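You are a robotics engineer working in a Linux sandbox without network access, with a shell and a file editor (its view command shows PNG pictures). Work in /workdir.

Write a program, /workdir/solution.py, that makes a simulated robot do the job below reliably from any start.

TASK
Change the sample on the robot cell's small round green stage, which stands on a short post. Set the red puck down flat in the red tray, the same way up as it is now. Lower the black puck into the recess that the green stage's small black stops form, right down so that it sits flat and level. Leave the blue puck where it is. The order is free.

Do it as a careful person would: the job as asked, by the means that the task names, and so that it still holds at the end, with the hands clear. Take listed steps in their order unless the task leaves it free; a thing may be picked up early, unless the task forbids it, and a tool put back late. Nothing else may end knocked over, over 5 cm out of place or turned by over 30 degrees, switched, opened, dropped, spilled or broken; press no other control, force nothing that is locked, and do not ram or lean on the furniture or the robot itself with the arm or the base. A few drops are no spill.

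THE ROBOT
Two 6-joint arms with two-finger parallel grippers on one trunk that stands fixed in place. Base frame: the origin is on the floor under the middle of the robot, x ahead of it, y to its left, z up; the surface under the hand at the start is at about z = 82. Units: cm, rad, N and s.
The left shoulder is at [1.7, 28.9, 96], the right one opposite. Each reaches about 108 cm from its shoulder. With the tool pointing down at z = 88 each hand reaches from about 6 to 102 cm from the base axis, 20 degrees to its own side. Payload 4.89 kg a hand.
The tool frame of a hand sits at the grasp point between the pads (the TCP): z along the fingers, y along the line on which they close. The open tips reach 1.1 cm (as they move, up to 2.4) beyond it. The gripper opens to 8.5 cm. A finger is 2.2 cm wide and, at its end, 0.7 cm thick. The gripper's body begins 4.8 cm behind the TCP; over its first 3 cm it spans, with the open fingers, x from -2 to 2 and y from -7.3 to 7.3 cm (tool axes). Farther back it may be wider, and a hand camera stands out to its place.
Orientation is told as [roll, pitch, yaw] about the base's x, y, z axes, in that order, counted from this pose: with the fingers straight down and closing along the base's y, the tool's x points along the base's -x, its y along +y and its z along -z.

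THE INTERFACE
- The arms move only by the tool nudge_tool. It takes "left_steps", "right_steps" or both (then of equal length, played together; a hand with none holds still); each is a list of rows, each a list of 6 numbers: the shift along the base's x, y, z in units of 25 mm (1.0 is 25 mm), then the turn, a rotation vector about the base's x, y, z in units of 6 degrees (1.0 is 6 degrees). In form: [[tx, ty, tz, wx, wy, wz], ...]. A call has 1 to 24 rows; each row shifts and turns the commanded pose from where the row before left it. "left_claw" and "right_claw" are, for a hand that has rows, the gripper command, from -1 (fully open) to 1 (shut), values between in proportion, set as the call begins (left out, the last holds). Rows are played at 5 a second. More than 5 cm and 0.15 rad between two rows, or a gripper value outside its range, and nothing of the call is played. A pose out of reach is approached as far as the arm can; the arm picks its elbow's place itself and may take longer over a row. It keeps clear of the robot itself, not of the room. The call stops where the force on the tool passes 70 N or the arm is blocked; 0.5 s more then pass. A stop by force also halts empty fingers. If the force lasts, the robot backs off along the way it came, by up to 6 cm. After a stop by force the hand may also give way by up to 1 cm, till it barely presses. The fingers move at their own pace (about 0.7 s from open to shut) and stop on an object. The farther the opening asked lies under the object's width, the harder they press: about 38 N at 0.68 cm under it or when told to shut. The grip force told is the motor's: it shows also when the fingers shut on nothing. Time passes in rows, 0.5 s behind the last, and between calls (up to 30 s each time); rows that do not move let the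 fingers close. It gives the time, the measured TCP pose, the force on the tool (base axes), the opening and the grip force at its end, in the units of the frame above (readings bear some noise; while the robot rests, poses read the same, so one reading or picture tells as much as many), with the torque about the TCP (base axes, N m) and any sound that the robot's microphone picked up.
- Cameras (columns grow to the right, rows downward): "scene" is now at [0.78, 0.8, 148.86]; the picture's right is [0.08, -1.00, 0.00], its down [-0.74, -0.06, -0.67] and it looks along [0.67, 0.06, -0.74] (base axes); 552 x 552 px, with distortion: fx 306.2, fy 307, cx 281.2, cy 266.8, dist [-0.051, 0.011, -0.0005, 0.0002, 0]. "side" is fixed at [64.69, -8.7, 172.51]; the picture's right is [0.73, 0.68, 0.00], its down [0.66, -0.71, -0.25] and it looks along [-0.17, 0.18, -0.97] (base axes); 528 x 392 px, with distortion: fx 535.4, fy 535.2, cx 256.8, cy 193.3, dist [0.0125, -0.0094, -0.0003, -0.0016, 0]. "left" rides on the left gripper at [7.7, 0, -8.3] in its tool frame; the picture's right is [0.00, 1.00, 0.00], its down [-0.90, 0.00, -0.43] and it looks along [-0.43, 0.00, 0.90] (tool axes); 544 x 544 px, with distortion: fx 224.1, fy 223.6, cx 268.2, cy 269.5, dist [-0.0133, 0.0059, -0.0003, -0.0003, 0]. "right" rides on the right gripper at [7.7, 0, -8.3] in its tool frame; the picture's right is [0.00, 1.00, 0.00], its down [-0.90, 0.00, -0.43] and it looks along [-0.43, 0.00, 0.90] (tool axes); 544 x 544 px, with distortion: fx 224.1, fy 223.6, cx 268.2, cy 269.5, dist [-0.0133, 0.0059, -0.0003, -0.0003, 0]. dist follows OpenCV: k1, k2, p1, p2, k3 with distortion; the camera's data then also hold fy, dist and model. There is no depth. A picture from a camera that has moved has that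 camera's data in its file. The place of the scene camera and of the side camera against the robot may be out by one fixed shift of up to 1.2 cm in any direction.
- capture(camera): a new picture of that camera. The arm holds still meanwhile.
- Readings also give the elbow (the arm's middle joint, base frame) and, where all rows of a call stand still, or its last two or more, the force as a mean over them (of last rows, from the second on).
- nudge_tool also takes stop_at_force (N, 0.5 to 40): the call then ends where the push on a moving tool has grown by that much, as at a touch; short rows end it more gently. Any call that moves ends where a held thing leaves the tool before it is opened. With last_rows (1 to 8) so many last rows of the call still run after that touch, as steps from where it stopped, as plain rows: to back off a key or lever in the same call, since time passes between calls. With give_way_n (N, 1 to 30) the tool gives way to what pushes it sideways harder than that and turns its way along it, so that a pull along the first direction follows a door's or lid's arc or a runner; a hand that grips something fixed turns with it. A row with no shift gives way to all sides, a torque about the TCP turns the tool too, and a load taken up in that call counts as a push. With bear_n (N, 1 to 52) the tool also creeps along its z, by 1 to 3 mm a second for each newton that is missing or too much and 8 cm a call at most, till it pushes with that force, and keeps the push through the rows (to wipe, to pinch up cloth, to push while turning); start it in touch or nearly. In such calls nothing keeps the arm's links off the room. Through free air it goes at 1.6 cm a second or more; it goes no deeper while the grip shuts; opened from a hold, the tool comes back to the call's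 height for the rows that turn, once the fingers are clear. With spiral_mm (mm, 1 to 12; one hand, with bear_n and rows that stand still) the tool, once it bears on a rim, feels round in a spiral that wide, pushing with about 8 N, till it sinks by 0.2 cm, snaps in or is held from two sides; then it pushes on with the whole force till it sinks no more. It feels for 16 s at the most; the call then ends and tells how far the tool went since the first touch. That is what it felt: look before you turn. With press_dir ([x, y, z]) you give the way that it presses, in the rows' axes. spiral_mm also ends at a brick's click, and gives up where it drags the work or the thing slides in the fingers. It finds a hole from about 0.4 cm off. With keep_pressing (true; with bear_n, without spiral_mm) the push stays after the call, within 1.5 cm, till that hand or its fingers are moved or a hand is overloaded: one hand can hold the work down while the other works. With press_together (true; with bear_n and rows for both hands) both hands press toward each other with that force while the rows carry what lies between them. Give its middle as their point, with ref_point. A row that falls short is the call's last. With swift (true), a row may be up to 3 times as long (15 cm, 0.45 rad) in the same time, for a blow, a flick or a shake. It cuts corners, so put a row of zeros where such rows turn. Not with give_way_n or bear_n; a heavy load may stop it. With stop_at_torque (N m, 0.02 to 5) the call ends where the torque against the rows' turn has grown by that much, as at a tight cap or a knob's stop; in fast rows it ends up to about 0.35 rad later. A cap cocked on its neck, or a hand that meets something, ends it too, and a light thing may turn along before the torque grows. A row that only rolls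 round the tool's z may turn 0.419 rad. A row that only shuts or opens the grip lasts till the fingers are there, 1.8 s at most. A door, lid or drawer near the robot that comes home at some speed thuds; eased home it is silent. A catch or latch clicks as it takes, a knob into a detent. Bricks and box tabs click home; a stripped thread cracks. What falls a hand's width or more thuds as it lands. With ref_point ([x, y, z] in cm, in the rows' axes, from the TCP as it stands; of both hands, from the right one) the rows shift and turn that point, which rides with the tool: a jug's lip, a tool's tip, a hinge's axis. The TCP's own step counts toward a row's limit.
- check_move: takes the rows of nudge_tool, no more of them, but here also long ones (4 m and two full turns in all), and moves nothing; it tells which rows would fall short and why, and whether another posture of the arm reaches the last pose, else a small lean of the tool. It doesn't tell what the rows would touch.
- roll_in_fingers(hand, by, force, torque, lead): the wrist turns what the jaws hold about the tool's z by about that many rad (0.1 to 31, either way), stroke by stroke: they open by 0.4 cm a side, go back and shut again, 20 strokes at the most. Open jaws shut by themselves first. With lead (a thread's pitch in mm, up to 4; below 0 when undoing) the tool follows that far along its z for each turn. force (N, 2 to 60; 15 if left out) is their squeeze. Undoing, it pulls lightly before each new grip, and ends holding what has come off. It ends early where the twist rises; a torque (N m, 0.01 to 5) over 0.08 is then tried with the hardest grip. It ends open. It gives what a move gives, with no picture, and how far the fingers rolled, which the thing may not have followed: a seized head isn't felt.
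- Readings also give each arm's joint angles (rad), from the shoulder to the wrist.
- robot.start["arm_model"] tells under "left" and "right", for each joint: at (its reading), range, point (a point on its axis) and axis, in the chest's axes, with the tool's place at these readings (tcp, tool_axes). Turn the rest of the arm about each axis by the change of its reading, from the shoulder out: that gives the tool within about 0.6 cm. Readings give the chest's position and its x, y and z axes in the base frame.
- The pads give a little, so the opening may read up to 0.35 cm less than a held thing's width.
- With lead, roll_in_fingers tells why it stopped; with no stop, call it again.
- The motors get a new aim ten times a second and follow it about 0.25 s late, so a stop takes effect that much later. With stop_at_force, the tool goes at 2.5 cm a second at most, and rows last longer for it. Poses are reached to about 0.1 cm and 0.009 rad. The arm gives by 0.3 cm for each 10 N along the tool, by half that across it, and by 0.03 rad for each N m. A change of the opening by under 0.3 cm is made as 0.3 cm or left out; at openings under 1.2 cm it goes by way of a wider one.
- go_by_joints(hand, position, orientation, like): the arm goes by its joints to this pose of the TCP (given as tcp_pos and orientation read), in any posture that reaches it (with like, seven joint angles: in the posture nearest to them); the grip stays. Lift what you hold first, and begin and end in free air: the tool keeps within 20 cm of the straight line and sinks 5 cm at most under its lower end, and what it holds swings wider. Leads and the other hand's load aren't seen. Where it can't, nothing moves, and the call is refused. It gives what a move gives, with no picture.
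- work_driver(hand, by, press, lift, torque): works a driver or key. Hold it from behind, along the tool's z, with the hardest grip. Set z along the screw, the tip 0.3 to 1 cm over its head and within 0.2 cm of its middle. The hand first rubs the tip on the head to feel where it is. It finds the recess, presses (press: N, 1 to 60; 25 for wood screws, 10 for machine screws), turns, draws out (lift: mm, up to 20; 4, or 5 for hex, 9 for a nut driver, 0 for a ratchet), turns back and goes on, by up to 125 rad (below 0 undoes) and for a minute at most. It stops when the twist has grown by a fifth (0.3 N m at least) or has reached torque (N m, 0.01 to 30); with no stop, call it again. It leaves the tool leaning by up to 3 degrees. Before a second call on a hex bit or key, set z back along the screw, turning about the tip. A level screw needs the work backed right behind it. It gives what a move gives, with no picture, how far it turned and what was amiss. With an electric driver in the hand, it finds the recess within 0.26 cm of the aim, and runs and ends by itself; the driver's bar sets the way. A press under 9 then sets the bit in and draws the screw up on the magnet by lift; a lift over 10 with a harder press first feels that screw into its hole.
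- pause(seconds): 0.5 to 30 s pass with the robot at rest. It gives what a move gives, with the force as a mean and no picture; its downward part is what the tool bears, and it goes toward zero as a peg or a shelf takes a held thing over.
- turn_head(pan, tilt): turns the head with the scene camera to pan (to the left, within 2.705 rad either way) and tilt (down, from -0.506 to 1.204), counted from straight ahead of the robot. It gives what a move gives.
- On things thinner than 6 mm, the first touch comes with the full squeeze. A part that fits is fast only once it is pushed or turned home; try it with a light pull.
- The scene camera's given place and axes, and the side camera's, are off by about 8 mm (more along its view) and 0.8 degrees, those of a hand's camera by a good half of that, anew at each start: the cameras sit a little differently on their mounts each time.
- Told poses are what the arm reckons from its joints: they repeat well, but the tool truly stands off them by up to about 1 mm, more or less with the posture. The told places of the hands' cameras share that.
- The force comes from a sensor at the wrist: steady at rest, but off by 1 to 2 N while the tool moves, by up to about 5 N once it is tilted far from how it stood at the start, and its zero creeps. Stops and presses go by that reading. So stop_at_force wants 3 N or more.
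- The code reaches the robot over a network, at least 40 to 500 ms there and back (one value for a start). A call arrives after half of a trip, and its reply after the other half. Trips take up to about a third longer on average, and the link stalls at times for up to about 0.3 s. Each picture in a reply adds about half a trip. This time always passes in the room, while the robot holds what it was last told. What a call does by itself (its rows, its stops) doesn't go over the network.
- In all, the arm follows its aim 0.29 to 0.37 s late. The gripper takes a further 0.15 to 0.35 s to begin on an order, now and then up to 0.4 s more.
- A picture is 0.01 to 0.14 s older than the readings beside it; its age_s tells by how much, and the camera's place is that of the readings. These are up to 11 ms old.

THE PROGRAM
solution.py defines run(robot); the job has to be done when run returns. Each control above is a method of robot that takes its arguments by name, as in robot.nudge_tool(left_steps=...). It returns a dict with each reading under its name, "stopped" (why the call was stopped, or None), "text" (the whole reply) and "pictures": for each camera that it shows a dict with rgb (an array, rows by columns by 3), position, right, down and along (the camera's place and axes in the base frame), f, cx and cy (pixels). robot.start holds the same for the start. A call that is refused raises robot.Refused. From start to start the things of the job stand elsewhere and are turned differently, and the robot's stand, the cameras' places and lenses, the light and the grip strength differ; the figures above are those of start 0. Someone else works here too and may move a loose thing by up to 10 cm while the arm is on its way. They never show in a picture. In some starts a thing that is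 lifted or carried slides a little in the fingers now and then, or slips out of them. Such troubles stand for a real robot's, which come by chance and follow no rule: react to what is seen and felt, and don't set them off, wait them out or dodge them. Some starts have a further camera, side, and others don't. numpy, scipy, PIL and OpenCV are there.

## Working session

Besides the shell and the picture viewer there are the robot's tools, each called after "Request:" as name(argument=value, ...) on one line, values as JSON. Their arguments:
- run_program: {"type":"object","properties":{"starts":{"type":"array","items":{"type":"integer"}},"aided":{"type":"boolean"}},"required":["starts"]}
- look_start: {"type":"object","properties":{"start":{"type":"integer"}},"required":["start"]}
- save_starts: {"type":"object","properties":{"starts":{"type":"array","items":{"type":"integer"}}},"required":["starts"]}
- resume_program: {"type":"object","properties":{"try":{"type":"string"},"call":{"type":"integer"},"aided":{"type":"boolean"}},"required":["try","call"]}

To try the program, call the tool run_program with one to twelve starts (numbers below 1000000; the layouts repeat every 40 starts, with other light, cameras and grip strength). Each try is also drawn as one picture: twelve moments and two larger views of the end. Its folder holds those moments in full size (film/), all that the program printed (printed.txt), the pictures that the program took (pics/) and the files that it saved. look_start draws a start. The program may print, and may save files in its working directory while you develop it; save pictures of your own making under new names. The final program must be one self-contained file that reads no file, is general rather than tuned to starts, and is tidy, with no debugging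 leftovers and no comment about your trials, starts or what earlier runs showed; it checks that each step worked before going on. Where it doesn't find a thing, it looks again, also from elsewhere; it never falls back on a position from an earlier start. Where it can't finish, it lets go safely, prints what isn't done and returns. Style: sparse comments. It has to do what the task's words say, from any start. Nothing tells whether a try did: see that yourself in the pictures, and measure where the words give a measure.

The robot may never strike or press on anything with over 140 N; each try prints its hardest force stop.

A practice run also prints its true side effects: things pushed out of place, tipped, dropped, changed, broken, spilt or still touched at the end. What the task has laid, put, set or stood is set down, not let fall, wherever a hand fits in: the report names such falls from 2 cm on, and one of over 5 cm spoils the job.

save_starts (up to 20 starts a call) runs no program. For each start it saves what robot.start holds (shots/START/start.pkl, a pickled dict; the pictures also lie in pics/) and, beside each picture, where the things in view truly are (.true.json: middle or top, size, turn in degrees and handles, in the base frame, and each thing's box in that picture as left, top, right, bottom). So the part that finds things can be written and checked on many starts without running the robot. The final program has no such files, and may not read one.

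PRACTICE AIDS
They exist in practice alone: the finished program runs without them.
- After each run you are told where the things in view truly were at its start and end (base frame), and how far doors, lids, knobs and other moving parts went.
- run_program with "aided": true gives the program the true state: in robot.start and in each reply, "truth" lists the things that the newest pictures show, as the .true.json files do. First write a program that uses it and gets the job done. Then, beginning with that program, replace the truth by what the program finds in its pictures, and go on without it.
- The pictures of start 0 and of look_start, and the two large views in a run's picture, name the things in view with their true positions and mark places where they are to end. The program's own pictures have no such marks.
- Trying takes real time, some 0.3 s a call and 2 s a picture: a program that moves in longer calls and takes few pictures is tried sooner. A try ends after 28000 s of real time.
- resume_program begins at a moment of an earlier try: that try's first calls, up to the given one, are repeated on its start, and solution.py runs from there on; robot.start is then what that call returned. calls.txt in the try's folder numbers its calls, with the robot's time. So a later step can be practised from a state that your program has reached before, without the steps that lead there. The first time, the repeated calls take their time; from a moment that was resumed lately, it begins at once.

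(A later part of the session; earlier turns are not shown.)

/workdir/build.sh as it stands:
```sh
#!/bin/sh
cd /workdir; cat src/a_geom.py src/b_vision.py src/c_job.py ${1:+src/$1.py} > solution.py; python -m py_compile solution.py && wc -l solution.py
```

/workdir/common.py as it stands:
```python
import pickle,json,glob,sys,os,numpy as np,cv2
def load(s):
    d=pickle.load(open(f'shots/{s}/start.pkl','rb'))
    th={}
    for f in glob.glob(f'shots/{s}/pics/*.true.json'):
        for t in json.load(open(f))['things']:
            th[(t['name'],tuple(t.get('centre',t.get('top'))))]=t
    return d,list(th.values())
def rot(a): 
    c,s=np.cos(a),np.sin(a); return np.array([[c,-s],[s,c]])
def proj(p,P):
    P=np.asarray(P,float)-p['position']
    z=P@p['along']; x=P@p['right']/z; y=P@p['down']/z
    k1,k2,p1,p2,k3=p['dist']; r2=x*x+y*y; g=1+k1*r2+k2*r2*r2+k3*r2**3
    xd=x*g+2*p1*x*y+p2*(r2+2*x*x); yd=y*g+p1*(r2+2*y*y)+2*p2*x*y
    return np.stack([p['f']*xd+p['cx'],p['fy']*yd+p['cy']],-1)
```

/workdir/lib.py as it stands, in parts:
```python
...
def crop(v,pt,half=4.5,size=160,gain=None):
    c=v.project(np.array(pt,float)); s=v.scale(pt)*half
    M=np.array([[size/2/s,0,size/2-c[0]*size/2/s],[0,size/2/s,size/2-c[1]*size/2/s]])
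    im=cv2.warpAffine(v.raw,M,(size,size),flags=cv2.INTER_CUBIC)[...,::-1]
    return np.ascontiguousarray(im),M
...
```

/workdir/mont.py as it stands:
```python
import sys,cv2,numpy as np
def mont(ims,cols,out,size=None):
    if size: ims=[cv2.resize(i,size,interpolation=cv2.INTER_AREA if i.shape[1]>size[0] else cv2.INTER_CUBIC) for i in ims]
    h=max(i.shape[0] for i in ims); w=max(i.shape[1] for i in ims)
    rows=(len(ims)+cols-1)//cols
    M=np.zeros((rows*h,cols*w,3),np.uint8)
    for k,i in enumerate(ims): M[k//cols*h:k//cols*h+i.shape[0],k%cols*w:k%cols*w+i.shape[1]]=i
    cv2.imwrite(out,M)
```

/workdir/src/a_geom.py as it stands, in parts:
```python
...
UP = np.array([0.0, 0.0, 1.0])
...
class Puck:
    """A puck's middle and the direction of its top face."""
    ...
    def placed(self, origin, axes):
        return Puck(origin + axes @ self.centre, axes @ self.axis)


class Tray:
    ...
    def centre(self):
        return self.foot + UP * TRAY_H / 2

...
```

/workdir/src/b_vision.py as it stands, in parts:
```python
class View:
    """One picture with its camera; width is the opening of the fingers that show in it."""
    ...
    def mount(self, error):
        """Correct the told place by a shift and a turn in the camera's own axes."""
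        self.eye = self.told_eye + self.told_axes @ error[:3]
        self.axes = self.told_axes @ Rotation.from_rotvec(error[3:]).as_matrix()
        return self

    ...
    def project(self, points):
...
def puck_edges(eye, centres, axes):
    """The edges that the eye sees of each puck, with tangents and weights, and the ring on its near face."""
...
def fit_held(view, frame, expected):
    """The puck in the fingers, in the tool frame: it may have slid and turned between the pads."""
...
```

```bash
cd /workdir && cat src/c_job.py
```

```text
class Hand(Arm):
    """Moves one hand and takes its pictures."""

    def __init__(self, robot, name):
        super().__init__(name, robot.start)
        self.robot, self.name, self.state = robot, name, robot.start
        self.mount = np.zeros(6)
        self.calibrated = False

    def reading(self, key):
        return np.array(self.state[f"{self.name}_{key}"], float)

    @property
    def width(self):
        return float(self.reading("grip_width"))

    @property
    def frame(self):
        return self.reading("tcp_pos"), Rotation.from_euler("xyz", self.reading("orientation")).as_matrix() @ TOOL_DOWN

    @property
    def pose(self):
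        place, axes = self.frame
        yaw = np.arctan2(-axes[0, 1], axes[1, 1])
        return self.unwind(np.r_[place, yaw, np.arctan2(axes[:, 2] @ heading(yaw), -axes[2, 2])])

    def holds(self, held):
        return abs(self.width - held.width) < 0.45 and self.reading("grasp_force") > 1

    def nudge(self, rows, **options):
        try:
            self.state = self.robot.nudge_tool(**{f"{self.name}_steps": np.asarray(rows).tolist()}, **options)
        except self.robot.Refused as refusal:
            raise Trouble(f"a move was refused: {refusal}")
        if "leant on" in self.state["text"]:
            raise Trouble(f"the {self.name} arm touched something")
        return self.state["stopped"]

    def open_to(self, width):
        if abs(self.width - width) > 0.2:
            self.nudge(np.zeros((1, 6)), **{f"{self.name}_claw": 1 - 2 * width / FULL_OPEN})

    def advance(self, goal, step, **options):
        """Go straight toward a pose; tells why the move was stopped, if it was."""
        start = self.pose
        count = int(max(np.linalg.norm((goal - start)[:3]) / step, np.linalg.norm((goal - start)[3:]) / 0.11)) + 1
        poses = np.linspace(start, goal, count + 1)
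        axes = tool_axes(poses)
        axes[0] = self.frame[1]
        turns = Rotation.from_matrix(axes[1:] @ axes[:-1].transpose(0, 2, 1)).as_rotvec()
        rows = np.c_[np.diff(poses[:, :3], axis=0) / 2.5, turns / np.radians(6)]
        for part in np.array_split(rows, (count + 23) // 24):
            if self.nudge(part, **options):
                return self.state["stopped"]
        return None

    def move(self, goal, step=2.2, **options):
        stopped = self.advance(goal, step, **options)
        if stopped or pose_distance(self.pose, goal) > 1.0:
            raise Trouble(f"the {self.name} hand did not arrive: {(stopped or 'it fell short').split(';')[0]}")

    def ease(self, goal):
        self.move(goal, 0.4, stop_at_force=6)

    def view(self):
        return View(self.robot.capture(camera=self.name)["pictures"][self.name], self.width).mount(self.mount)

    def rise_to(self, height, step=2.2):
        if self.pose[2] < height - 0.2:
            self.move(raised(self.pose, height - self.pose[2]), step)

    @property
    def rest(self):
        return PARK * [1, -self.inward, 1, 1, 1]


def displaced(before, after):
    if after is None:
        return True
    shift = np.linalg.norm(after.centre - before.centre)
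    return shift > 0.9 or abs(np.sin(after.yaw - before.yaw)) > 0.12 if isinstance(after, Tray) else shift > 0.5


class Job:
    def __init__(self, robot):
        self.robot, self.rng = robot, np.random.default_rng(0)
        self.hand, self.spare = (Hand(robot, name) for name in HANDS)
        self.cell, self.things = None, {}
        self.carried = self.held = None
        self.exit_height, self.opening = 0.0, FULL_OPEN
        self.set_down, self.astray, self.snags = set(), set(), []

    def solids(self, but=None):
        loose = [solid for name, thing in self.things.items() if name != but for solid in thing.solids()]
        return self.cell.fittings() + self.cell.stage() + loose

    def screens(self, but):
        return self.solids(but) + (self.held.placed(*self.hand.frame).solids() if self.held else [])

    def clearance(self, poses):
        """For free moves, which also stay above whatever may be on the table or the stage unseen."""
        unseen = [slab(TABLE_Z + LOOSE_H)] + Puck(self.cell.seat + UP * (STOP_H + PUCK_H / 2)).solids()
        return self.hand.clearance(poses, self.hand.width, self.solids() + unseen, self.held.balls() if self.held else ())

    def travel(self, goal):
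        if pose_distance(self.hand.pose, goal) < 0.3:
            return
        path = find_path(self.hand.pose, goal, self.clearance, self.rng)
        if path is None:
            raise Trouble("there is no free way for the hand")
        for pose in path:
            self.hand.move(pose)

    def look(self, target, distance, earlier, slant=0.0):
        """A view of the target at about this slant, if possible from another side than the earlier ones."""
        count, draw = 800, self.rng.uniform
        poses = np.c_[np.zeros((count, 3)), self.hand.bearing(target) + draw(-2, 2, count), draw(-0.4, 0.6, count)]
        axes = tool_axes(poses)
        rays = np.einsum("nij,nj->ni", axes @ CAMERA_AXES, unit(draw([-0.2, -0.45, 1], [0.2, -0.05, 1], (count, 3))))
        stretch = 1 + draw(0, 1, count) ** 3
        eyes = target - rays * distance * stretch[:, None]
        poses[:, :3] = eyes - axes @ CAMERA_AT
        free = self.clearance(poses) > 2
        if not free.any():
            raise Trouble("there is no room to look")
        hidden = 1 - in_sight(eyes[:, None], target + ring(UP, 6) * PUCK_R + UP * PUCK_R, self.solids()).mean(1)
        cost = 0.015 * pose_distance(poses, self.hand.pose) + 3 * stretch + 3 * hidden
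        cost += (1.25 + 16 * slant) * (np.arccos(-unit(rays)[:, 2]) - slant) ** 2
        for yaw, ray in earlier:
            cost += np.exp(-((poses[:, 3] - yaw) / 0.8) ** 2) + 5 * slant * np.exp(-((rays - ray) ** 2).sum(1) / 0.4)
        best = np.where(free, cost, np.inf).argmin()
        earlier.append((poses[best, 3], rays[best]))
        self.travel(poses[best])
        return self.hand.view()

    def find_cell(self):
        """Find the stage from high up, first where the fixed cameras suggest it."""
        room, area = Cell([0, 0, TABLE_Z], 0.0), (40, 115, -65, 65)
        views = [View(picture) for name, picture in self.robot.start["pictures"].items() if name not in HANDS]
        guesses = sorted((guess for view in views for guess in stage_guesses(view, room, area)), key=lambda g: -g[0])
        lookouts = [(np.clip(np.arctan2(spot[1], spot[0]), -0.2, 0.4), 50) for _, spot in guesses[:1]]
        self.spare.rise_to(SAFE_Z)
        self.spare.move(self.spare.rest)
        self.hand.rise_to(SAFE_Z)
        for bearing, reach in lookouts + [(0.05, 54), (0.35, 52), (-0.2, 56), (0.1, 44)]:
            self.hand.move(np.r_[heading(np.array(bearing))[:2] * reach, SAFE_Z, bearing, 0.35])
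            view = self.hand.view()
            seat = find_stage(view, room, area)
            if seat is not None:
                self.cell = Cell(np.r_[seat[:2], TABLE_Z], 0.0)
                self.cell.yaw = slot_direction(views + [view], self.cell)
                return
        raise Impasse("the green stage was not found")

    def calibrate(self):
        """Measure the stage and the mount of the hand's camera together."""
        sightings, earlier = [], []
        for distance in (30, 22, 17, 16, 19, 25, 17, 21):
            view = self.look(self.cell.seat, distance, earlier)
            seat = find_stage(view, self.cell, (-11, 11, -11, 11))
            sightings += [] if seat is None else [(view, seat)]
            if len(sightings) < 4:
                continue
            seat, mount, scatter = calibrate(sightings)
            if scatter < 2:
                views = [view.mount(mount) for view, _ in sightings]
                self.hand.mount, self.hand.calibrated = mount, True
                self.cell.foot = seat - UP * STAGE_RISE
                self.cell.yaw = slot_direction(views, self.cell)
                for view in reversed(views):
                    self.discover(view)
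                return
        raise Impasse("the views of the stage do not agree")

    def search(self, views, name):
        if name == "tray":
            return find_tray(views[-1], self.cell, self.screens(name))
        area, axes = (TABLE_AREA, tumbled_axes()) if name in self.astray else (WORK_AREA, [UP])
        return find_puck(views, name, self.cell, self.screens(name), area, axes)

    def discover(self, view):
        for name in THINGS:
            if name not in {*self.things, *self.astray, self.carried}:
                seen, merit = self.search([view], name)
                if merit > SURE:
                    self.things[name] = seen

    def examine(self, colour, guess):
        """Measure a puck from three sides; it is forgotten if they do not bear the guess out. Gives the last view."""
        astray, earlier = colour in self.astray, []
        self.things[colour] = guess
        try:
            views = [self.look(guess.centre, 15, earlier, 0.5) for _ in range(3)]
        finally:
            del self.things[colour]
        guesses = [guess] + [Puck(guess.centre, axis) for axis in tumbled_axes() if astray]
        puck, merit = measure_puck(views, colour, guesses, self.solids())
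        if merit > (FAINT if puck.tilt < 0.25 else SURE):
            kept = puck.axis @ guess.axis
            trusted = not astray or colour in self.set_down and puck.lying and abs(kept) > 0.7
            self.things[colour] = Puck(puck.centre, puck.axis * kept if trusted else top_end(views, puck))
        return views[-1]

    def locate(self, name):
        """Look over the table until the thing is found; tells whether it was."""
        spots = np.array([[9, -15, 0], [-5, -13, 0], [0, -2, 4], [16, -19, 0], [13, -4, 0], [5, -21, 0]])
        astray, earlier = name in self.astray, []
        if astray:
            spots = np.r_[spots[2::-1], spots[3:], grid([0, -20, 22], [-2, -22, 18], [0])[1:], [[-8, 28, 0], [14, 32, 0]]]
        for spot in self.cell.foot + spots @ turn_z(self.cell.yaw).T:
            if name in self.things:
                break
            with suppress(Trouble):
                # A fallen puck may rest in any way; it takes two views to tell it from slots and corners.
                earlier = [] if astray else earlier
                views = [self.look(spot, 23, earlier, slant) for slant in ((0.35, 0.35) if astray else (0.2,))]
                seen, merit = self.search(views, name)
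                if merit > SURE and not astray:
                    self.things[name] = seen
                elif merit > FAINT and name != "tray":
                    self.examine(name, seen)
        return name in self.things

    def need(self, name):
        if not self.locate(name):
            self.astray |= {name} - {"tray"}
            raise Impasse(f"the {'red tray' if name == 'tray' else name + ' puck'} was not found")
        return self.things[name]

    def anything_moved(self, view, but=None):
        """Check the loose things against a view, and look for those that are not where they were."""
        before = {name: known for name, known in self.things.items() if name != but}
        for name, known in before.items():
            screens = self.screens(name)
            if name == "tray":
                if not tray_stays(view, known, screens):
                    del self.things[name]
            elif view.shows(known.rim(), screens).mean() > 0.7 and view.scale(known.centre) > 7:
                seen, merit = fit_puck([view], name, known, screens)
                if merit < FAINT or displaced(known, seen):
                    del self.things[name]
                elif view.centred(seen.centre):
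                    self.things[name] = seen
        self.discover(view)
        for name in sorted(before, key=THINGS.index):
            self.locate(name)
        return any(displaced(known, self.things.get(name)) for name, known in before.items())

    def goals(self, colour):
        if colour == "black":
            spots = [self.cell.seat]
        else:
            tray = self.need("tray")
            spots = [tray.foot + heading(tray.yaw) * along + UP * TRAY_FLOOR for along in (0, -3.5, 3.5)]
        pucks = [Puck(spot + UP * PUCK_H / 2) for spot in spots]
        return [puck for puck in pucks if gap(np.r_[puck.rim(), [puck.centre]], self.solids(colour)).min() > 0.2]

    def relay_spots(self, colour):
        """Open places on the table at which a puck can be put down, flat or lying, to be taken anew."""
        points = self.cell.foot + grid([-8, 4, 16], [-16, 0, 16], [0]) @ turn_z(self.cell.yaw).T
        axes = [UP, -UP, *heading(self.cell.yaw + np.arange(16) * np.pi / 8)]
        return [Puck(point + UP * Puck(point, axis).half_height, axis)
                for point in points[gap(points, self.solids(colour)) > 3.5] for axis in axes]

    def ways(self, hand, colour, holds, pucks):
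        """For each hold and puck, the best way for the hand to be there: (price, opening, pose)."""
        solids = self.solids(colour) + [slab(TABLE_Z)]
        table = np.full((len(holds), len(pucks), 7), np.inf)
        for row, held in zip(table, holds):
            groups = [poses_for(held, puck) for puck in pucks]
            owners = np.repeat(np.arange(len(pucks)), [len(group) for group in groups])
            if not len(owners):
                continue
            poses = hand.unwind(np.concatenate(groups))
            lifted = np.concatenate([raised(poses, by) for by in (0, HOVER / 2, HOVER)])
            effort = 0.04 * abs(poses[:, 3] - hand.bearing(poses)) + 0.08 * abs(poses[:, 3:] - [hand.pose[3], 0]).sum(1)
            effort += sum(2.0 * (pose_distance(poses, snag) < 4) for snag in self.snags)
            entries = []
            for play, price in ((1.5, 0.0), (0.7, 0.45)):
                room = hand.clearance(lifted, held.width + play, solids, finger_balls(held.width), 6.0).reshape(3, -1).min(0)
                risk = np.where(room > -0.4, 0.3 * np.maximum(1.5 - room, 0) + 3 * np.exp(-room / 0.2), np.inf)
                entries.append(np.c_[price + effort + risk, np.full(len(poses), held.width + play), poses])
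            entries = np.concatenate(entries)
            for owner in np.unique(owners):
                own = entries[np.tile(owners, 2) == owner]
                row[owner] = own[own[:, 0].argmin()]
        return table

    def plan(self, hand, colour):
        """The first move of the cheapest chain that brings a puck to its place, top up."""
        goals = self.goals(colour)
        if not goals:
            raise Impasse(f"the place for the {colour} puck is taken")
        holds, prices = zip(*grips(), *[(self.held, np.inf)] * bool(self.held))
        if self.held:
            takes = np.r_[np.full((len(holds) - 1, 7), np.inf), np.zeros((1, 7))]
        else:
            takes = self.ways(hand, colour, holds, [self.need(colour)])[:, 0]
            takes[:, 0] += prices
        for pucks in (goals, goals + self.relay_spots(colour)):
            puts = self.ways(hand, colour, holds, pucks)
            to_go = np.r_[0.15 * np.sign(range(len(goals))), np.full(len(pucks) - len(goals), DEAD_END_PRICE)]
            for _ in range(4):
                onward = (puts[..., 0] + to_go).min(1) + prices
                to_go = np.minimum(to_go, REGRIP_PRICE + (puts[..., 0] + onward[:, None]).min(0))
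            totals = takes[:, :1] + puts[..., 0] + to_go
            if totals.min() < FAIR_PRICE:
                break
        hold, puck = np.unravel_index(totals.argmin(), totals.shape)
        return Move(totals.min(), holds[hold], takes[hold, 1:], puts[hold, puck, 1:], pucks[puck])

    def choose_move(self, colour):
        """Plan how to take a puck, and change hands if the other one gets at it much better."""
        self.locate("tray")
        self.locate("blue")
        move = self.plan(self.hand, colour)
        if move.price > FAIR_PRICE and (other := self.plan(self.spare, colour)).price + SWAP_PRICE < move.price:
            self.travel(self.hand.rest)
            self.hand, self.spare, move = self.spare, self.hand, other
            if not self.hand.calibrated:
                self.calibrate()
        return move

    def approach(self, colour):
        """Hover over a puck, ready to take it; gives the pose and the hold for that."""
        for _ in range(RETRIES):
            move = self.choose_move(colour)
            if move.price > SLIDE_PRICE and (stroke := self.plan_slide(colour)):
                self.slide(colour, *stroke)
                continue
            if np.isinf(move.price):
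                del self.things[colour]
                raise Impasse(f"no hand can get at the {colour} puck")
            self.opening, pose = move.take[0], move.take[1:]
            self.hand.open_to(self.opening)
            self.travel(raised(pose, HOVER))
            if not self.anything_moved(self.hand.view()):
                pose = self.aim(move.held, self.things[colour], pose)
                self.travel(raised(pose, HOVER))
                return pose, move.held
        raise Trouble(f"the {colour} puck does not stay put")

    def aim(self, held, puck, near):
        poses = self.hand.unwind(poses_for(held, puck))
        if not len(poses):
            raise Trouble("the hand would have to lean too far")
        return poses[pose_distance(poses, near).argmin()]

    def plan_slide(self, colour):
        """A pose with the fingertips on the puck and a shift that make it much easier to take, or None."""
        hand, puck, solids = self.hand, self.things[colour], self.solids(colour)
        if puck.tilt > 0.2:
            return None
        walls = [[*solid[:6], 0, 999] for solid in solids if solid[6] < puck.centre[2] < solid[7] + 1.0]
        shifts = np.concatenate([heading(self.cell.yaw + np.arange(16) * np.pi / 8) * by for by in (2.0, 4.0, 7.0)])
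        room = gap(puck.centre + shifts[:, None] * np.linspace(0, 1, 11)[:, None], walls, PUCK_R)
        shifts = np.r_[np.zeros((1, 3)), shifts[room.min(1) > min(room[0, 0], 0) - 0.15]]
        holds, prices = zip(*grips())
        takes = self.ways(hand, colour, holds, [Puck(puck.centre + shift) for shift in shifts])[..., 0].T + prices
        costs = takes.min(1) + 0.1 * np.linalg.norm(shifts, axis=1)
        for k in np.argsort(costs):
            if not costs[k] + SLIDE_PRICE < costs[0]:
                break
            poses = hand.unwind(fingertip_poses(puck.centre + UP * PUCK_H / 2 + unit(shifts[k]) * PUCK_R / 3))
            steps = [np.r_[shifts[k] * share + UP * by, 0, 0] for share, by in grid([0, 0.5, 1], [0, HOVER])]
            room = np.min([hand.clearance(poses + step, 0.0, solids + [slab(TABLE_Z)], (), 6.0) for step in steps], 0)
            best = (np.minimum(room, 1.5) - 0.01 * pose_distance(poses, hand.pose * [1, 1, 1, 1, 0])).argmax()
            if room[best] > 0:
                return poses[best], np.r_[shifts[k], 0, 0]
        return None

    def slide(self, colour, pose, shift):
        """Draw a hemmed-in or distant puck along by its top."""
        self.opening = 0.0
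        self.hand.open_to(self.opening)
        self.travel(raised(pose, HOVER))
        if self.anything_moved(self.hand.view()):
            return
        self.travel(raised(pose, HOVER))
        self.exit_height, puck = pose[2] + HOVER, self.things.pop(colour)
        self.hand.ease(raised(pose, 0.8))
        self.hand.advance(raised(pose, -0.5), 0.15, stop_at_force=4)
        self.hand.advance(self.hand.pose + shift, 0.3, bear_n=8, press_dir=[0, 0, -1])
        self.back_out()
        self.examine(colour, Puck(puck.centre + shift[:3], puck.axis))

    def pick(self, colour):
        pose, held = self.approach(colour)
        self.exit_height = pose[2] + HOVER
        del self.things[colour]
        self.set_down.discard(colour)
        self.snags.append(pose)
        self.hand.ease(pose)
        self.hand.open_to(held.width - SQUEEZE)
        if not self.hand.holds(held):
            raise Trouble(f"the fingers missed the {colour} puck")
        self.carried, self.held = colour, held
        self.back_out()
        self.snags.clear()

    def inspect_load(self):
        """Measure the puck in the fingers; gives the view."""
        if not self.hand.holds(self.held):
            raise Trouble(f"the {self.carried} puck has left the fingers")
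        view = self.hand.view()
        held, merit = fit_held(view, self.hand.frame, self.held)
        if merit > FAINT:
            self.held = held
        return view

    def carry(self):
        """Hover over the best place that the hold allows, and give that place."""
        for _ in range(RETRIES):
            move = self.plan(self.hand, self.carried)
            if np.isinf(move.price):
                raise Impasse(f"there is no room to set the {self.carried} puck down")
            self.opening, pose = move.put[0], move.put[1:]
            self.travel(raised(pose, HOVER))
            if not self.anything_moved(self.inspect_load()) and self.held.axis @ move.held.axis > np.cos(0.2):
                self.travel(raised(pose, HOVER))
                return move.goal
        raise Trouble("things do not stay put")

    def touch_down(self, goal):
        """Lower the load until it is borne; tells whether that was at the height of the goal."""
        self.hand.ease(raised(self.aim(self.held, goal, self.hand.pose), 1.3))
        self.inspect_load()
        pose = self.aim(self.held, goal, self.hand.pose)
        self.hand.ease(raised(pose, 1.0))
        if self.hand.advance(raised(pose, -0.6), 0.15, stop_at_force=4) is None:
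            raise Trouble(f"the {self.carried} puck met no ground")
        self.inspect_load()
        return self.held.placed(*self.hand.frame).centre[2] - goal.centre[2] < STOP_H / 2

    def place(self):
        colour, goal = self.carried, self.carry()
        self.exit_height = self.hand.pose[2]
        self.snags.append(raised(self.hand.pose, -HOVER))
        # A puck that stays perched is let go all the same: it is then examined and taken afresh.
        if not self.touch_down(goal):
            self.touch_down(goal)
        self.hand.open_to(self.opening)
        self.things[colour], self.carried, self.held = goal, None, None
        self.set_down.add(colour)
        self.back_out()
        self.snags.clear()

    def back_out(self):
        pose, height, self.exit_height = self.hand.pose, self.exit_height, 0.0
        if pose[2] < height - 0.2:
            self.hand.move(raised(pose, height - pose[2]), 0.5, stop_at_force=12)

    def in_place(self, colour):
        if colour not in self.set_down:
            return False
        self.anything_moved(self.examine(colour, self.need(colour)), but=colour)
        puck = self.need(colour)
        foot = puck.centre - puck.axis * PUCK_H / 2
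        if colour == "red":
            return self.need("tray").inside(foot).min() > 1.0 and puck.tilt < 0.3 and foot[2] < TABLE_Z + TRAY_FLOOR + 0.8
        offset = abs((foot - self.cell.seat) @ turn_z(self.cell.yaw))
        return offset[:2].max() < RECESS_PLAY + 0.05 and offset[2] + puck.tilt * PUCK_R < STOP_H / 2

    def recover(self):
        self.hand.state = self.robot.pause(seconds=1.0)
        if self.carried and not self.hand.holds(self.held):
            self.astray.add(self.carried)
            self.carried = self.held = None
        with suppress(Trouble):
            if not self.carried:
                self.hand.open_to(self.opening)
            self.back_out()
            if self.snags and self.things.pop("tray", None):
                self.locate("tray")

    def let_go(self):
        """Set the load down on whatever lies below."""
        pose = self.hand.pose
        self.exit_height = pose[2]
        with suppress(Trouble):
            self.hand.advance(raised(pose, TABLE_Z - pose[2]), 0.3, stop_at_force=4)
            self.hand.open_to(self.opening)
        self.recover()

    def bring(self, colour):
        """Work on one puck until it is seen in its place; tells whether it is."""
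        patience = PATIENCE
        while patience > 0:
            try:
                if self.cell is None:
                    self.find_cell()
                if not self.hand.calibrated:
                    self.calibrate()
                if not self.carried:
                    if self.in_place(colour):
                        return True
                    self.pick(colour)
                self.place()
                patience -= 1
            except Trouble as trouble:
                print(f"Starting over with the {colour} puck: {trouble}.")
                patience -= trouble.weight
                self.recover()
        if self.carried:
            self.let_go()
        return False

    def withdraw(self):
        if self.cell is not None:
            with suppress(Trouble):
                self.travel(self.hand.rest)


def run(robot):
    job = Job(robot)
    done = {"red": True, "black": True}
    # The second round makes sure that both pucks have stayed in place.
    for colour in [*done] * 2:
        done[colour] = done[colour] and job.bring(colour)
    job.withdraw()
    for colour, place in (("red", "in the red tray"), ("black", "in the recess of the stage")):
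        print(f"The {colour} puck sits flat {place}." if done[colour] else f"Not done: the {colour} puck is not {place}.")
```

```bash
cd /workdir && cat src/d_spy.py src/far_tail.py src/corner_tail.py; echo ------; cat t28.py t29.py; echo -----; cat t22.py; echo ----; cat sm.py; ls runs | tail -20
```

```text
import pickle, functools, time
np.set_printoptions(precision=2, suppress=True, linewidth=200)
TRACE = []
class Spy:
    def __init__(self, robot):
        self.r, self.start, self.Refused, self.log, self.last, self.stack = robot, robot.start, robot.Refused, [], robot.start, ['']
    def note(self, *a): TRACE.append(f"{self.last['clock']:6.1f} " + ' ' * len(self.stack) + ' '.join(map(str, a)))
    def __getattr__(self, name):
        def call(**kw):
            self.last = r = getattr(self.r, name)(**kw); h = 'right' if 'right_steps' in kw else 'left'
            extra = [l for l in r['text'].splitlines() if not l.startswith(('left', 'right', 'clock', 'chest', 'head')) and 'so far' not in l]
            self.note('.', name[:5], h[0], r[h + '_tcp_pos'], r[h + '_orientation'], r[h + '_grip_width'], r[h + '_grasp_force'], r[h + '_force'], extra or '')
            return r
        return call
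    def capture(self, camera):
        if len(self.log) > 170: raise RuntimeError('picture budget')
        r = self.r.capture(camera=camera)
        p = dict(r['pictures'][camera]); p['rgb'] = cv2.imencode('.png', p['rgb'])[1]
        self.log.append(('/'.join(self.stack), camera, p, {k: v for k, v in self.last.items() if k != 'pictures'}, r.get('truth')))
        self.note('PIC', len(self.log) - 1, [(t['centre'], t['tilt']) for t in r.get('truth') or [] if 'workp' in t['name']])
        return r
def show(x):
    if isinstance(x, Puck): return f'Puck({x.centre},{x.axis})'
    if isinstance(x, Tray): return f'Tray({x.foot},{np.degrees(x.yaw):.1f})'
    if isinstance(x, Move): return f'{x.price:.2f} held {x.held.axis} take {x.take} put {x.put} {x.goal.axis}'
    if isinstance(x, tuple): return '(' + ', '.join(map(show, x)) + ')'
    if isinstance(x, (float, np.floating)): return f'{x:.2f}'
    return 'view' if isinstance(x, View) else str(x)
def traced(f):
    @functools.wraps(f)
    def g(*a, **k):
        tag = f.__name__ + ''.join(':' + x for x in a if isinstance(x, str))
        SPY.stack.append(tag); t = time.process_time()
        try: r = f(*a, **k)
        except Trouble as e:
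            SPY.stack.pop(); SPY.note(tag, 'TROUBLE', e); raise
        SPY.stack.pop(); SPY.note(tag, '->', show(r), f'[{time.process_time() - t:.1f}s]'); return r
    return g
for n in ('calibrate', 'fit_held', 'measure_puck', 'top_end'): globals()[n] = traced(globals()[n])
_fp, _ft = fit_puck, fit_tray
fit_puck = lambda *a, **k: (_fp if SPY.stack[-1].startswith('search') else traced(_fp))(*a, **k)
fit_tray = lambda *a, **k: (_ft if SPY.stack[-1].startswith('search') else traced(_ft))(*a, **k)
for n in ('find_cell', 'calibrate', 'search', 'anything_moved', 'carry', 'plan', 'approach', 'pick', 'place', 'in_place', 'recover', 'touch_down', 'let_go', 'slide', 'plan_slide'):
    if hasattr(Job, n): setattr(Job, n, traced(getattr(Job, n)))
_run = run
def run(robot):
    global SPY
    SPY = Spy(robot)
    try: _run(SPY)
    finally:
        pickle.dump(SPY.log, open('log.pkl', 'wb')); open('trace.txt', 'w').write('\n'.join(TRACE))
_approach = Job.approach
ONCE = [1]
def approach(self, colour):
    if colour == 'black' and ONCE:
        ONCE.pop()
        self.examine(colour, self.need(colour)); puck = self.need(colour); hand = self.hand; solids = self.solids(colour)
        for X in np.arange(25, 15, -0.5):
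            shift = (self.cell.foot + turn_z(self.cell.yaw) @ [X, -21.8, 1.25]) - puck.centre
            poses = hand.unwind(fingertip_poses(puck.centre + UP * PUCK_H / 2 - unit(shift) * 0.1))
            steps = [np.r_[shift * share + UP * by, 0, 0] for share, by in grid([0, 0.5, 1], [0, HOVER])]
            room = np.min([hand.clearance(poses + step, 0.0, solids + [slab(TABLE_Z)], (), 6.0) for step in steps], 0)
            if room.max() > 0: break
        SPY.note('DROPPED', X)
        self.slide(colour, poses[room.argmax()], np.r_[shift, 0, 0])
    return _approach(self, colour)
Job.approach = approach
import os
DROPS = {'red': 2, 'black': 1}
RNG = np.random.default_rng(int.from_bytes(os.urandom(4), 'little'))
_carry = Job.carry
def carry(self):
    c = self.carried
    if DROPS[c]:
        DROPS[c] -= 1
        tray = self.need('tray')
        spot = Puck(tray.foot + turn_z(tray.yaw) @ (np.array([4.1, 1.35, 4.1]) * np.r_[RNG.choice([-1, 1], 2), 1]))
        pose = self.aim(self.held, spot, self.hand.pose)
        self.travel(raised(pose, 3)); self.hand.ease(pose); self.exit_height = pose[2] + 4
        self.hand.open_to(self.held.width + 0.8)
        SPY.note('DROPPED', c, self.hand.pose)
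        raise Trouble('dropped')
    return _carry(self)
Job.carry = carry
------
from lib import *
import re
D=[]
for run in sorted(glob.glob('runs/02[4-8]*')):
    L=getlog(run); m={h:mount_of(run,L,h) for h in HANDS}; held=None
    for l in open(run+'/trace.txt'):
        if 'approach:' in l and '->' in l:
            a=re.findall(r'\[([^\]]*)\]',l); held=Puck(*[[float(x) for x in s.split()] for s in a[1:3]]); col=l.split('approach:')[1].split()[0]; first=True
        if ' PIC ' in l:
            i=int(l.split()[2]); e=L[i]
            if e[0].endswith(('carry','touch_down')) and held is not None:
                fr=frame_of(e[3],e[1]); T=min([t for t in e[4] if 'workp' in t['name']],key=lambda t:np.linalg.norm(t['centre']-fr[0]))
                p=dict(e[2]); p['rgb']=cv2.imencode('.png',p['rgb'])[1]
                D.append((run,i,col,first,p,e[3][e[1]+'_grip_width'],m[e[1]],fr,(held.centre,held.axis),(np.array(T['centre'])-fr[0])@fr[1],T['tilt'])); first=False
pickle.dump(D,open('held.pkl','wb')); print(len(D))
from lib import *
D=pickle.load(open('held.pkl','rb')); E={}; ims=[]
for run,i,col,first,p,w,m,fr,h,t,tilt in D:
    if '025_start231' in run and i>133: continue
    p=dict(p); p['rgb']=cv2.imdecode(p['rgb'],1); v=View(p,w).mount(m); v.raw=p['rgb']
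    if first: cur=Puck(*h)
    f,me=fit_held(v,fr,cur)
    if me>FAINT: cur=f
    err=fr[1]@(cur.centre-t); e=err@np.cross(fr[1][:,1],UP); E.setdefault((col,round(-np.arcsin(h[1][0]),1)+0),[]).append(e)
    if abs(e)>.2 and len(ims)<12 and len(sys.argv)>1 and i%2==0:
        im,M=crop(v,fr[0]+fr[1]@t,3.2,220); im=np.uint8(255*(im/255)**.6); q=cur.placed(*fr); P,_,W,_=puck_edges(v.eye,q.centre[None],q.axis[None])
        for x in v.project(P[0])@M[:,:2].T+M[:,2]: cv2.circle(im,tuple(map(int,x)),1,(0,255,255),-1)
        cv2.putText(im,f'{run[5:]} {i} {e:.2f}',(2,12),0,.4,(0,255,255)); ims.append(im)
for k in sorted(E): print(k,len(E[k]),'mean %.2f rms %.2f max %.2f'%(np.mean(E[k]),np.sqrt(np.mean(np.square(E[k]))),np.max(np.abs(E[k]))))
if ims: mont(ims,6,'v/a1.png')
-----
from lib import *
rows=[]
for run in sorted(glob.glob('runs/02[45]*')):
    L=getlog(run); c=cell_of(run); m={h:mount_of(run,L,h) for h in HANDS}
    for i,e in enumerate(L):
        T=[t for t in e[4] or [] if 'tray' in t['name'] and 'centre' in t]
        if not T or 'find_cell' in e[0]: continue
        T=Tray(T[0]['centre'][:2]+[82],np.radians(T[0]['yaw'])); v=mkview(e).mount(m[e[1]])
        S=c.fittings()+c.stage()+[s for t in e[4] if 'workp' in t['name'] for s in Puck(t['centre']).solids()]
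        chk=v.shows(T.rim(),S).mean()>.7 and v.scale(T.centre)>=7; t,me=find_tray(v,c,S); err=np.linalg.norm(t.foot-T.foot) if t else 9
        rows.append((chk,me,err))
        if me>.33 and err>.6 or chk and (me<.2 or err>.9): print(run[5:],i,e[0][-14:],chk,'%.2f %.2f sc %.0f'%(me,err,v.scale(T.centre)),v.centred(T.centre))
B=np.array(rows); ok=B[:,1]>.33; print(ok.sum(),np.median(B[ok,2]))
----
import sys,re
for run in sys.argv[1:]:
    print('==',run); truth=''
    for l in open(run+'/trace.txt'):
        w=l.split(); l=re.sub(r'\s+',' ',l.strip()); l=re.sub(r' \[\d+\.\ds\]','',l).replace('-0. ','0 ').replace('. ',' ').replace('Puck','')
        if w[1]=='PIC': truth=l.split(' ',3)[3]; pic=w[2]; continue
        if w[1].startswith('measure_puck'):
            g=[float(x) for x in l.split('[')[1].split(']')[0].split()]; T=eval(truth)
            t=min(T,key=lambda t:sum((a-b)**2 for a,b in zip(t[0],g))) if T else None
            print(l.replace('measure_puck','M'),'pic',pic,'T',t)
        elif w[1]=='top_end': print('   top',l.split('->')[1])
        elif w[1]=='DROPPED': print(' '.join(w[:3]))
        elif 'TROUBLE' in l and w[1].split(':')[0] in('pick','place','in_place','calibrate','find_cell') and 'dropped' not in l: print(l[:150])
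        elif w[1].startswith('approach') and 'TROUBLE' not in l: print(l[:110])
        elif w[1].startswith(('slide','plan_slide')): print(l[:100])
        elif w[1]=='touch_down' and 'False' in l: print(l)
        elif w[1].startswith('in_place') and 'True' in l: print(l)
025_start200
025_start231
026_start201
026_start202
026_start203
026_start204
026_start205
026_start206
026_start207
026_start208
026_start209
026_start210
026_start211
026_start231
027_start68
027_start71
027_start79
028_start68
028_start71
028_start79
```

```bash
cd /workdir && ./build.sh && cat lib.py | head -70 && time python t29.py && cat > t30.py <<'E'
from lib import *
D=pickle.load(open('held.pkl','rb'))
for run,i,col,first,p,w,m,fr,h,t,tilt in D:
    d=fr[1]@(t-h[0]); e=d@np.cross(fr[1][:,1],UP)
    if first: last=None
    if last is None and (abs(e)>.12 or abs(d[2])>.15) or last is not None and np.linalg.norm(t-last)>.1: print(run[5:],i,col,'F' if first else ' ','lean %.1f'%-np.arcsin(h[1][0]),'hor %.2f ver %.2f tilt %s'%(e,d[2],tilt))
    last=t
E
python t30.py | head -90
```

```text
1414 solution.py
from common import load
import pickle,time,sys,glob,json,os
from mont import mont
for f in ('a_geom','b_vision'): exec(compile(open(f'src/{f}.py').read(),f'src/{f}.py','exec'))
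np.set_printoptions(precision=2,suppress=True,linewidth=200)
def getlog(run):
    log=pickle.load(open(f'{run}/log.pkl','rb')); out=[]
    for tag,cam,p,r,th in log:
        p=dict(p); p['rgb']=cv2.imdecode(p['rgb'],1); out.append((tag,cam,p,r,th))
    return out
def cell_of(run):
    d,th=load(int(run.split('start')[-1])%40)
    n=[t for t in th if 'nest' in t['name']][0]; return Cell(n['top'][:2]+[82],np.radians(n['yaw']))
def frame_of(r,h='left'):
    return np.array(r[h+'_tcp_pos']),Rotation.from_euler('xyz',r[h+'_orientation']).as_matrix()@TOOL_DOWN
def crop(v,pt,half=4.5,size=160,gain=None):
    c=v.project(np.array(pt,float)); s=v.scale(pt)*half
    M=np.array([[size/2/s,0,size/2-c[0]*size/2/s],[0,size/2/s,size/2-c[1]*size/2/s]])
    im=cv2.warpAffine(v.raw,M,(size,size),flags=cv2.INTER_CUBIC)[...,::-1]
    return np.ascontiguousarray(im),M
def mkview(e):
    v=View(e[2],e[3][e[1]+'_grip_width'] if e[1] in HANDS else None); v.raw=e[2]['rgb']; return v
def black_of(e,cell):
    bl=cell.foot+turn_z(cell.yaw)@[9.7,-16.4,1.25]
    c=[t for t in e[4] or [] if 'workp' in t['name'] and abs(t['centre'][2]-83.2)<0.15 and np.linalg.norm(t['centre']-bl)>1]
    return np.r_[c[0]['centre'][:2],83.25] if c else None
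def mount_of(run,L=None,cam='left'):
    L=L or getlog(run); c=cell_of(run); S=[]
    for e in L:
        if 'calibrate' in e[0] and e[1]==cam:
            v=mkview(e); s=find_stage(v,c,(-11,11,-11,11))
            if s is not None: S.append((v,s))
    return calibrate(S)[1] if len(S)>2 else np.zeros(6)
('black', np.float64(-0.3)) 3 mean -0.02 rms 0.04 max 0.05
('black', np.float64(-0.2)) 3 mean -0.09 rms 0.10 max 0.15
('black', np.float64(0.0)) 41 mean -0.01 rms 0.07 max 0.14
('black', np.float64(0.2)) 12 mean 0.05 rms 0.15 max 0.33
('black', np.float64(0.3)) 20 mean 0.06 rms 0.18 max 0.51
('black', np.float64(0.5)) 13 mean 0.16 rms 0.17 max 0.27
('black', np.float64(0.7)) 17 mean 0.62 rms 0.71 max 1.13
('red', np.float64(-0.9)) 3 mean 0.21 rms 0.21 max 0.25
('red', np.float64(-0.7)) 3 mean 0.11 rms 0.12 max 0.17
('red', np.float64(-0.2)) 3 mean 0.08 rms 0.09 max 0.15
('red', np.float64(0.0)) 84 mean -0.06 rms 0.10 max 0.25
('red', np.float64(0.2)) 6 mean -0.01 rms 0.07 max 0.10
('red', np.float64(0.5)) 3 mean 0.06 rms 0.07 max 0.11
('red', np.float64(1.0)) 3 mean -0.14 rms 0.14 max 0.15
024_start225 14 black F lean 0.0 hor -0.28 ver -0.02 tilt 1
024_start226 7 red   lean 0.0 hor -0.09 ver 0.04 tilt 2
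024_start228 27 black F lean 0.2 hor 0.07 ver -0.64 tilt 0
024_start229 6 red F lean 0.0 hor 0.14 ver -0.37 tilt 0
024_start230 7 red   lean 0.0 hor 0.06 ver -0.03 tilt 3
024_start230 8 red   lean 0.0 hor 0.07 ver -0.11 tilt 3
024_start232 7 red   lean 0.0 hor 0.02 ver -0.04 tilt 1
024_start232 8 red   lean 0.0 hor -0.08 ver -0.04 tilt 1
024_start232 15 black   lean 0.0 hor -0.10 ver 0.02 tilt 2
024_start233 14 red F lean 1.0 hor 0.36 ver -0.08 tilt 90
024_start234 24 red   lean -0.7 hor -0.01 ver 0.08 tilt 90
024_start234 30 red F lean -0.0 hor 0.27 ver -0.63 tilt 90
024_start234 44 black F lean 0.0 hor 0.05 ver -0.15 tilt 0
024_start235 13 black F lean 0.3 hor 0.17 ver -0.21 tilt 1
025_start200 49 black F lean 0.0 hor 0.15 ver -0.02 tilt 0
025_start200 50 black   lean 0.0 hor 0.14 ver 0.08 tilt 0
026_start202 6 red F lean 0.0 hor -0.02 ver -0.16 tilt 0
026_start202 8 red   lean 0.0 hor 0.02 ver -0.08 tilt 4
026_start205 6 red F lean 0.0 hor 0.09 ver -0.65 tilt 1
026_start205 7 red   lean 0.0 hor 0.00 ver -0.57 tilt 2
026_start206 19 black F lean 0.3 hor -0.15 ver -0.08 tilt 0
026_start206 20 black   lean 0.3 hor -0.25 ver -0.05 tilt 1
026_start206 21 black   lean 0.3 hor -0.15 ver -0.05 tilt 3
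026_start206 22 black   lean 0.3 hor -0.23 ver -0.11 tilt 2
026_start207 16 black   lean 0.5 hor -0.06 ver -0.08 tilt 1
026_start208 18 black   lean 0.2 hor -0.15 ver -0.07 tilt 3
026_start209 7 red   lean 0.2 hor 0.04 ver 0.06 tilt 1
026_start209 13 black F lean 0.2 hor -0.15 ver -0.07 tilt 0
026_start210 13 black F lean 0.0 hor -0.15 ver 0.04 tilt 0
026_start211 9 red   lean 0.2 hor -0.07 ver 0.04 tilt 0
026_start211 31 black   lean -0.2 hor 0.12 ver 0.03 tilt 2
027_start68 22 black   lean 0.5 hor -0.14 ver 0.01 tilt 2
027_start79 13 red   lean 0.0 hor 0.01 ver -0.04 tilt 3
028_start68 7 red   lean 0.0 hor -0.01 ver 0.06 tilt 2
028_start68 20 black F lean 0.7 hor -0.16 ver 0.12 tilt 0
028_start68 24 black   lean 0.7 hor -0.26 ver 0.02 tilt 13
028_start68 25 black   lean 0.7 hor -0.25 ver 0.04 tilt 12
028_start68 26 black   lean 0.7 hor -0.22 ver 0.05 tilt 11
028_start71 22 black F lean 0.5 hor -0.19 ver -0.05 tilt 0
028_start71 23 black   lean 0.5 hor -0.13 ver -0.16 tilt 1
real	1m5.519s
user	1m3.599s
sys	0m2.360s
```

```bash
cd /workdir && cat > t31.py <<'E'
from lib import *
D=pickle.load(open('held.pkl','rb')); ims=[]; seen=set()
for run,i,col,first,p,w,m,fr,h,t,tilt in D:
    lean=-np.arcsin(h[1][0])
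    if col!='black' or lean<.15 or not first or run in seen: continue
    seen.add(run)
    p=dict(p); p['rgb']=cv2.imdecode(p['rgb'],1); v=View(p,w).mount(m); v.raw=p['rgb']
    f,me=fit_held(v,fr,Puck(*h)); e=(fr[1]@(f.centre-t))@np.cross(fr[1][:,1],UP)
    im,M=crop(v,fr[0]+fr[1]@t,2.8,330); im=np.uint8(255*(im/255)**.5)
    for q,c in ((Puck(t,h[1]),(0,255,0)),(f,(0,0,255))):
        q=q.placed(*fr); P,_,W,G=puck_edges(v.eye,q.centre[None],q.axis[None])
        for x in v.project(P[0])@M[:,:2].T+M[:,2]: cv2.circle(im,tuple(map(int,np.round(x))),1,c,-1)
    cv2.putText(im,f'{run[5:]} {i} l{lean:.1f} e{e:.2f} m{me:.2f}',(2,12),0,.45,(0,255,255)); ims.append(im)
mont(ims[:12],4,'v/a1.png')
E
python t31.py
```

```text
(no output)
```

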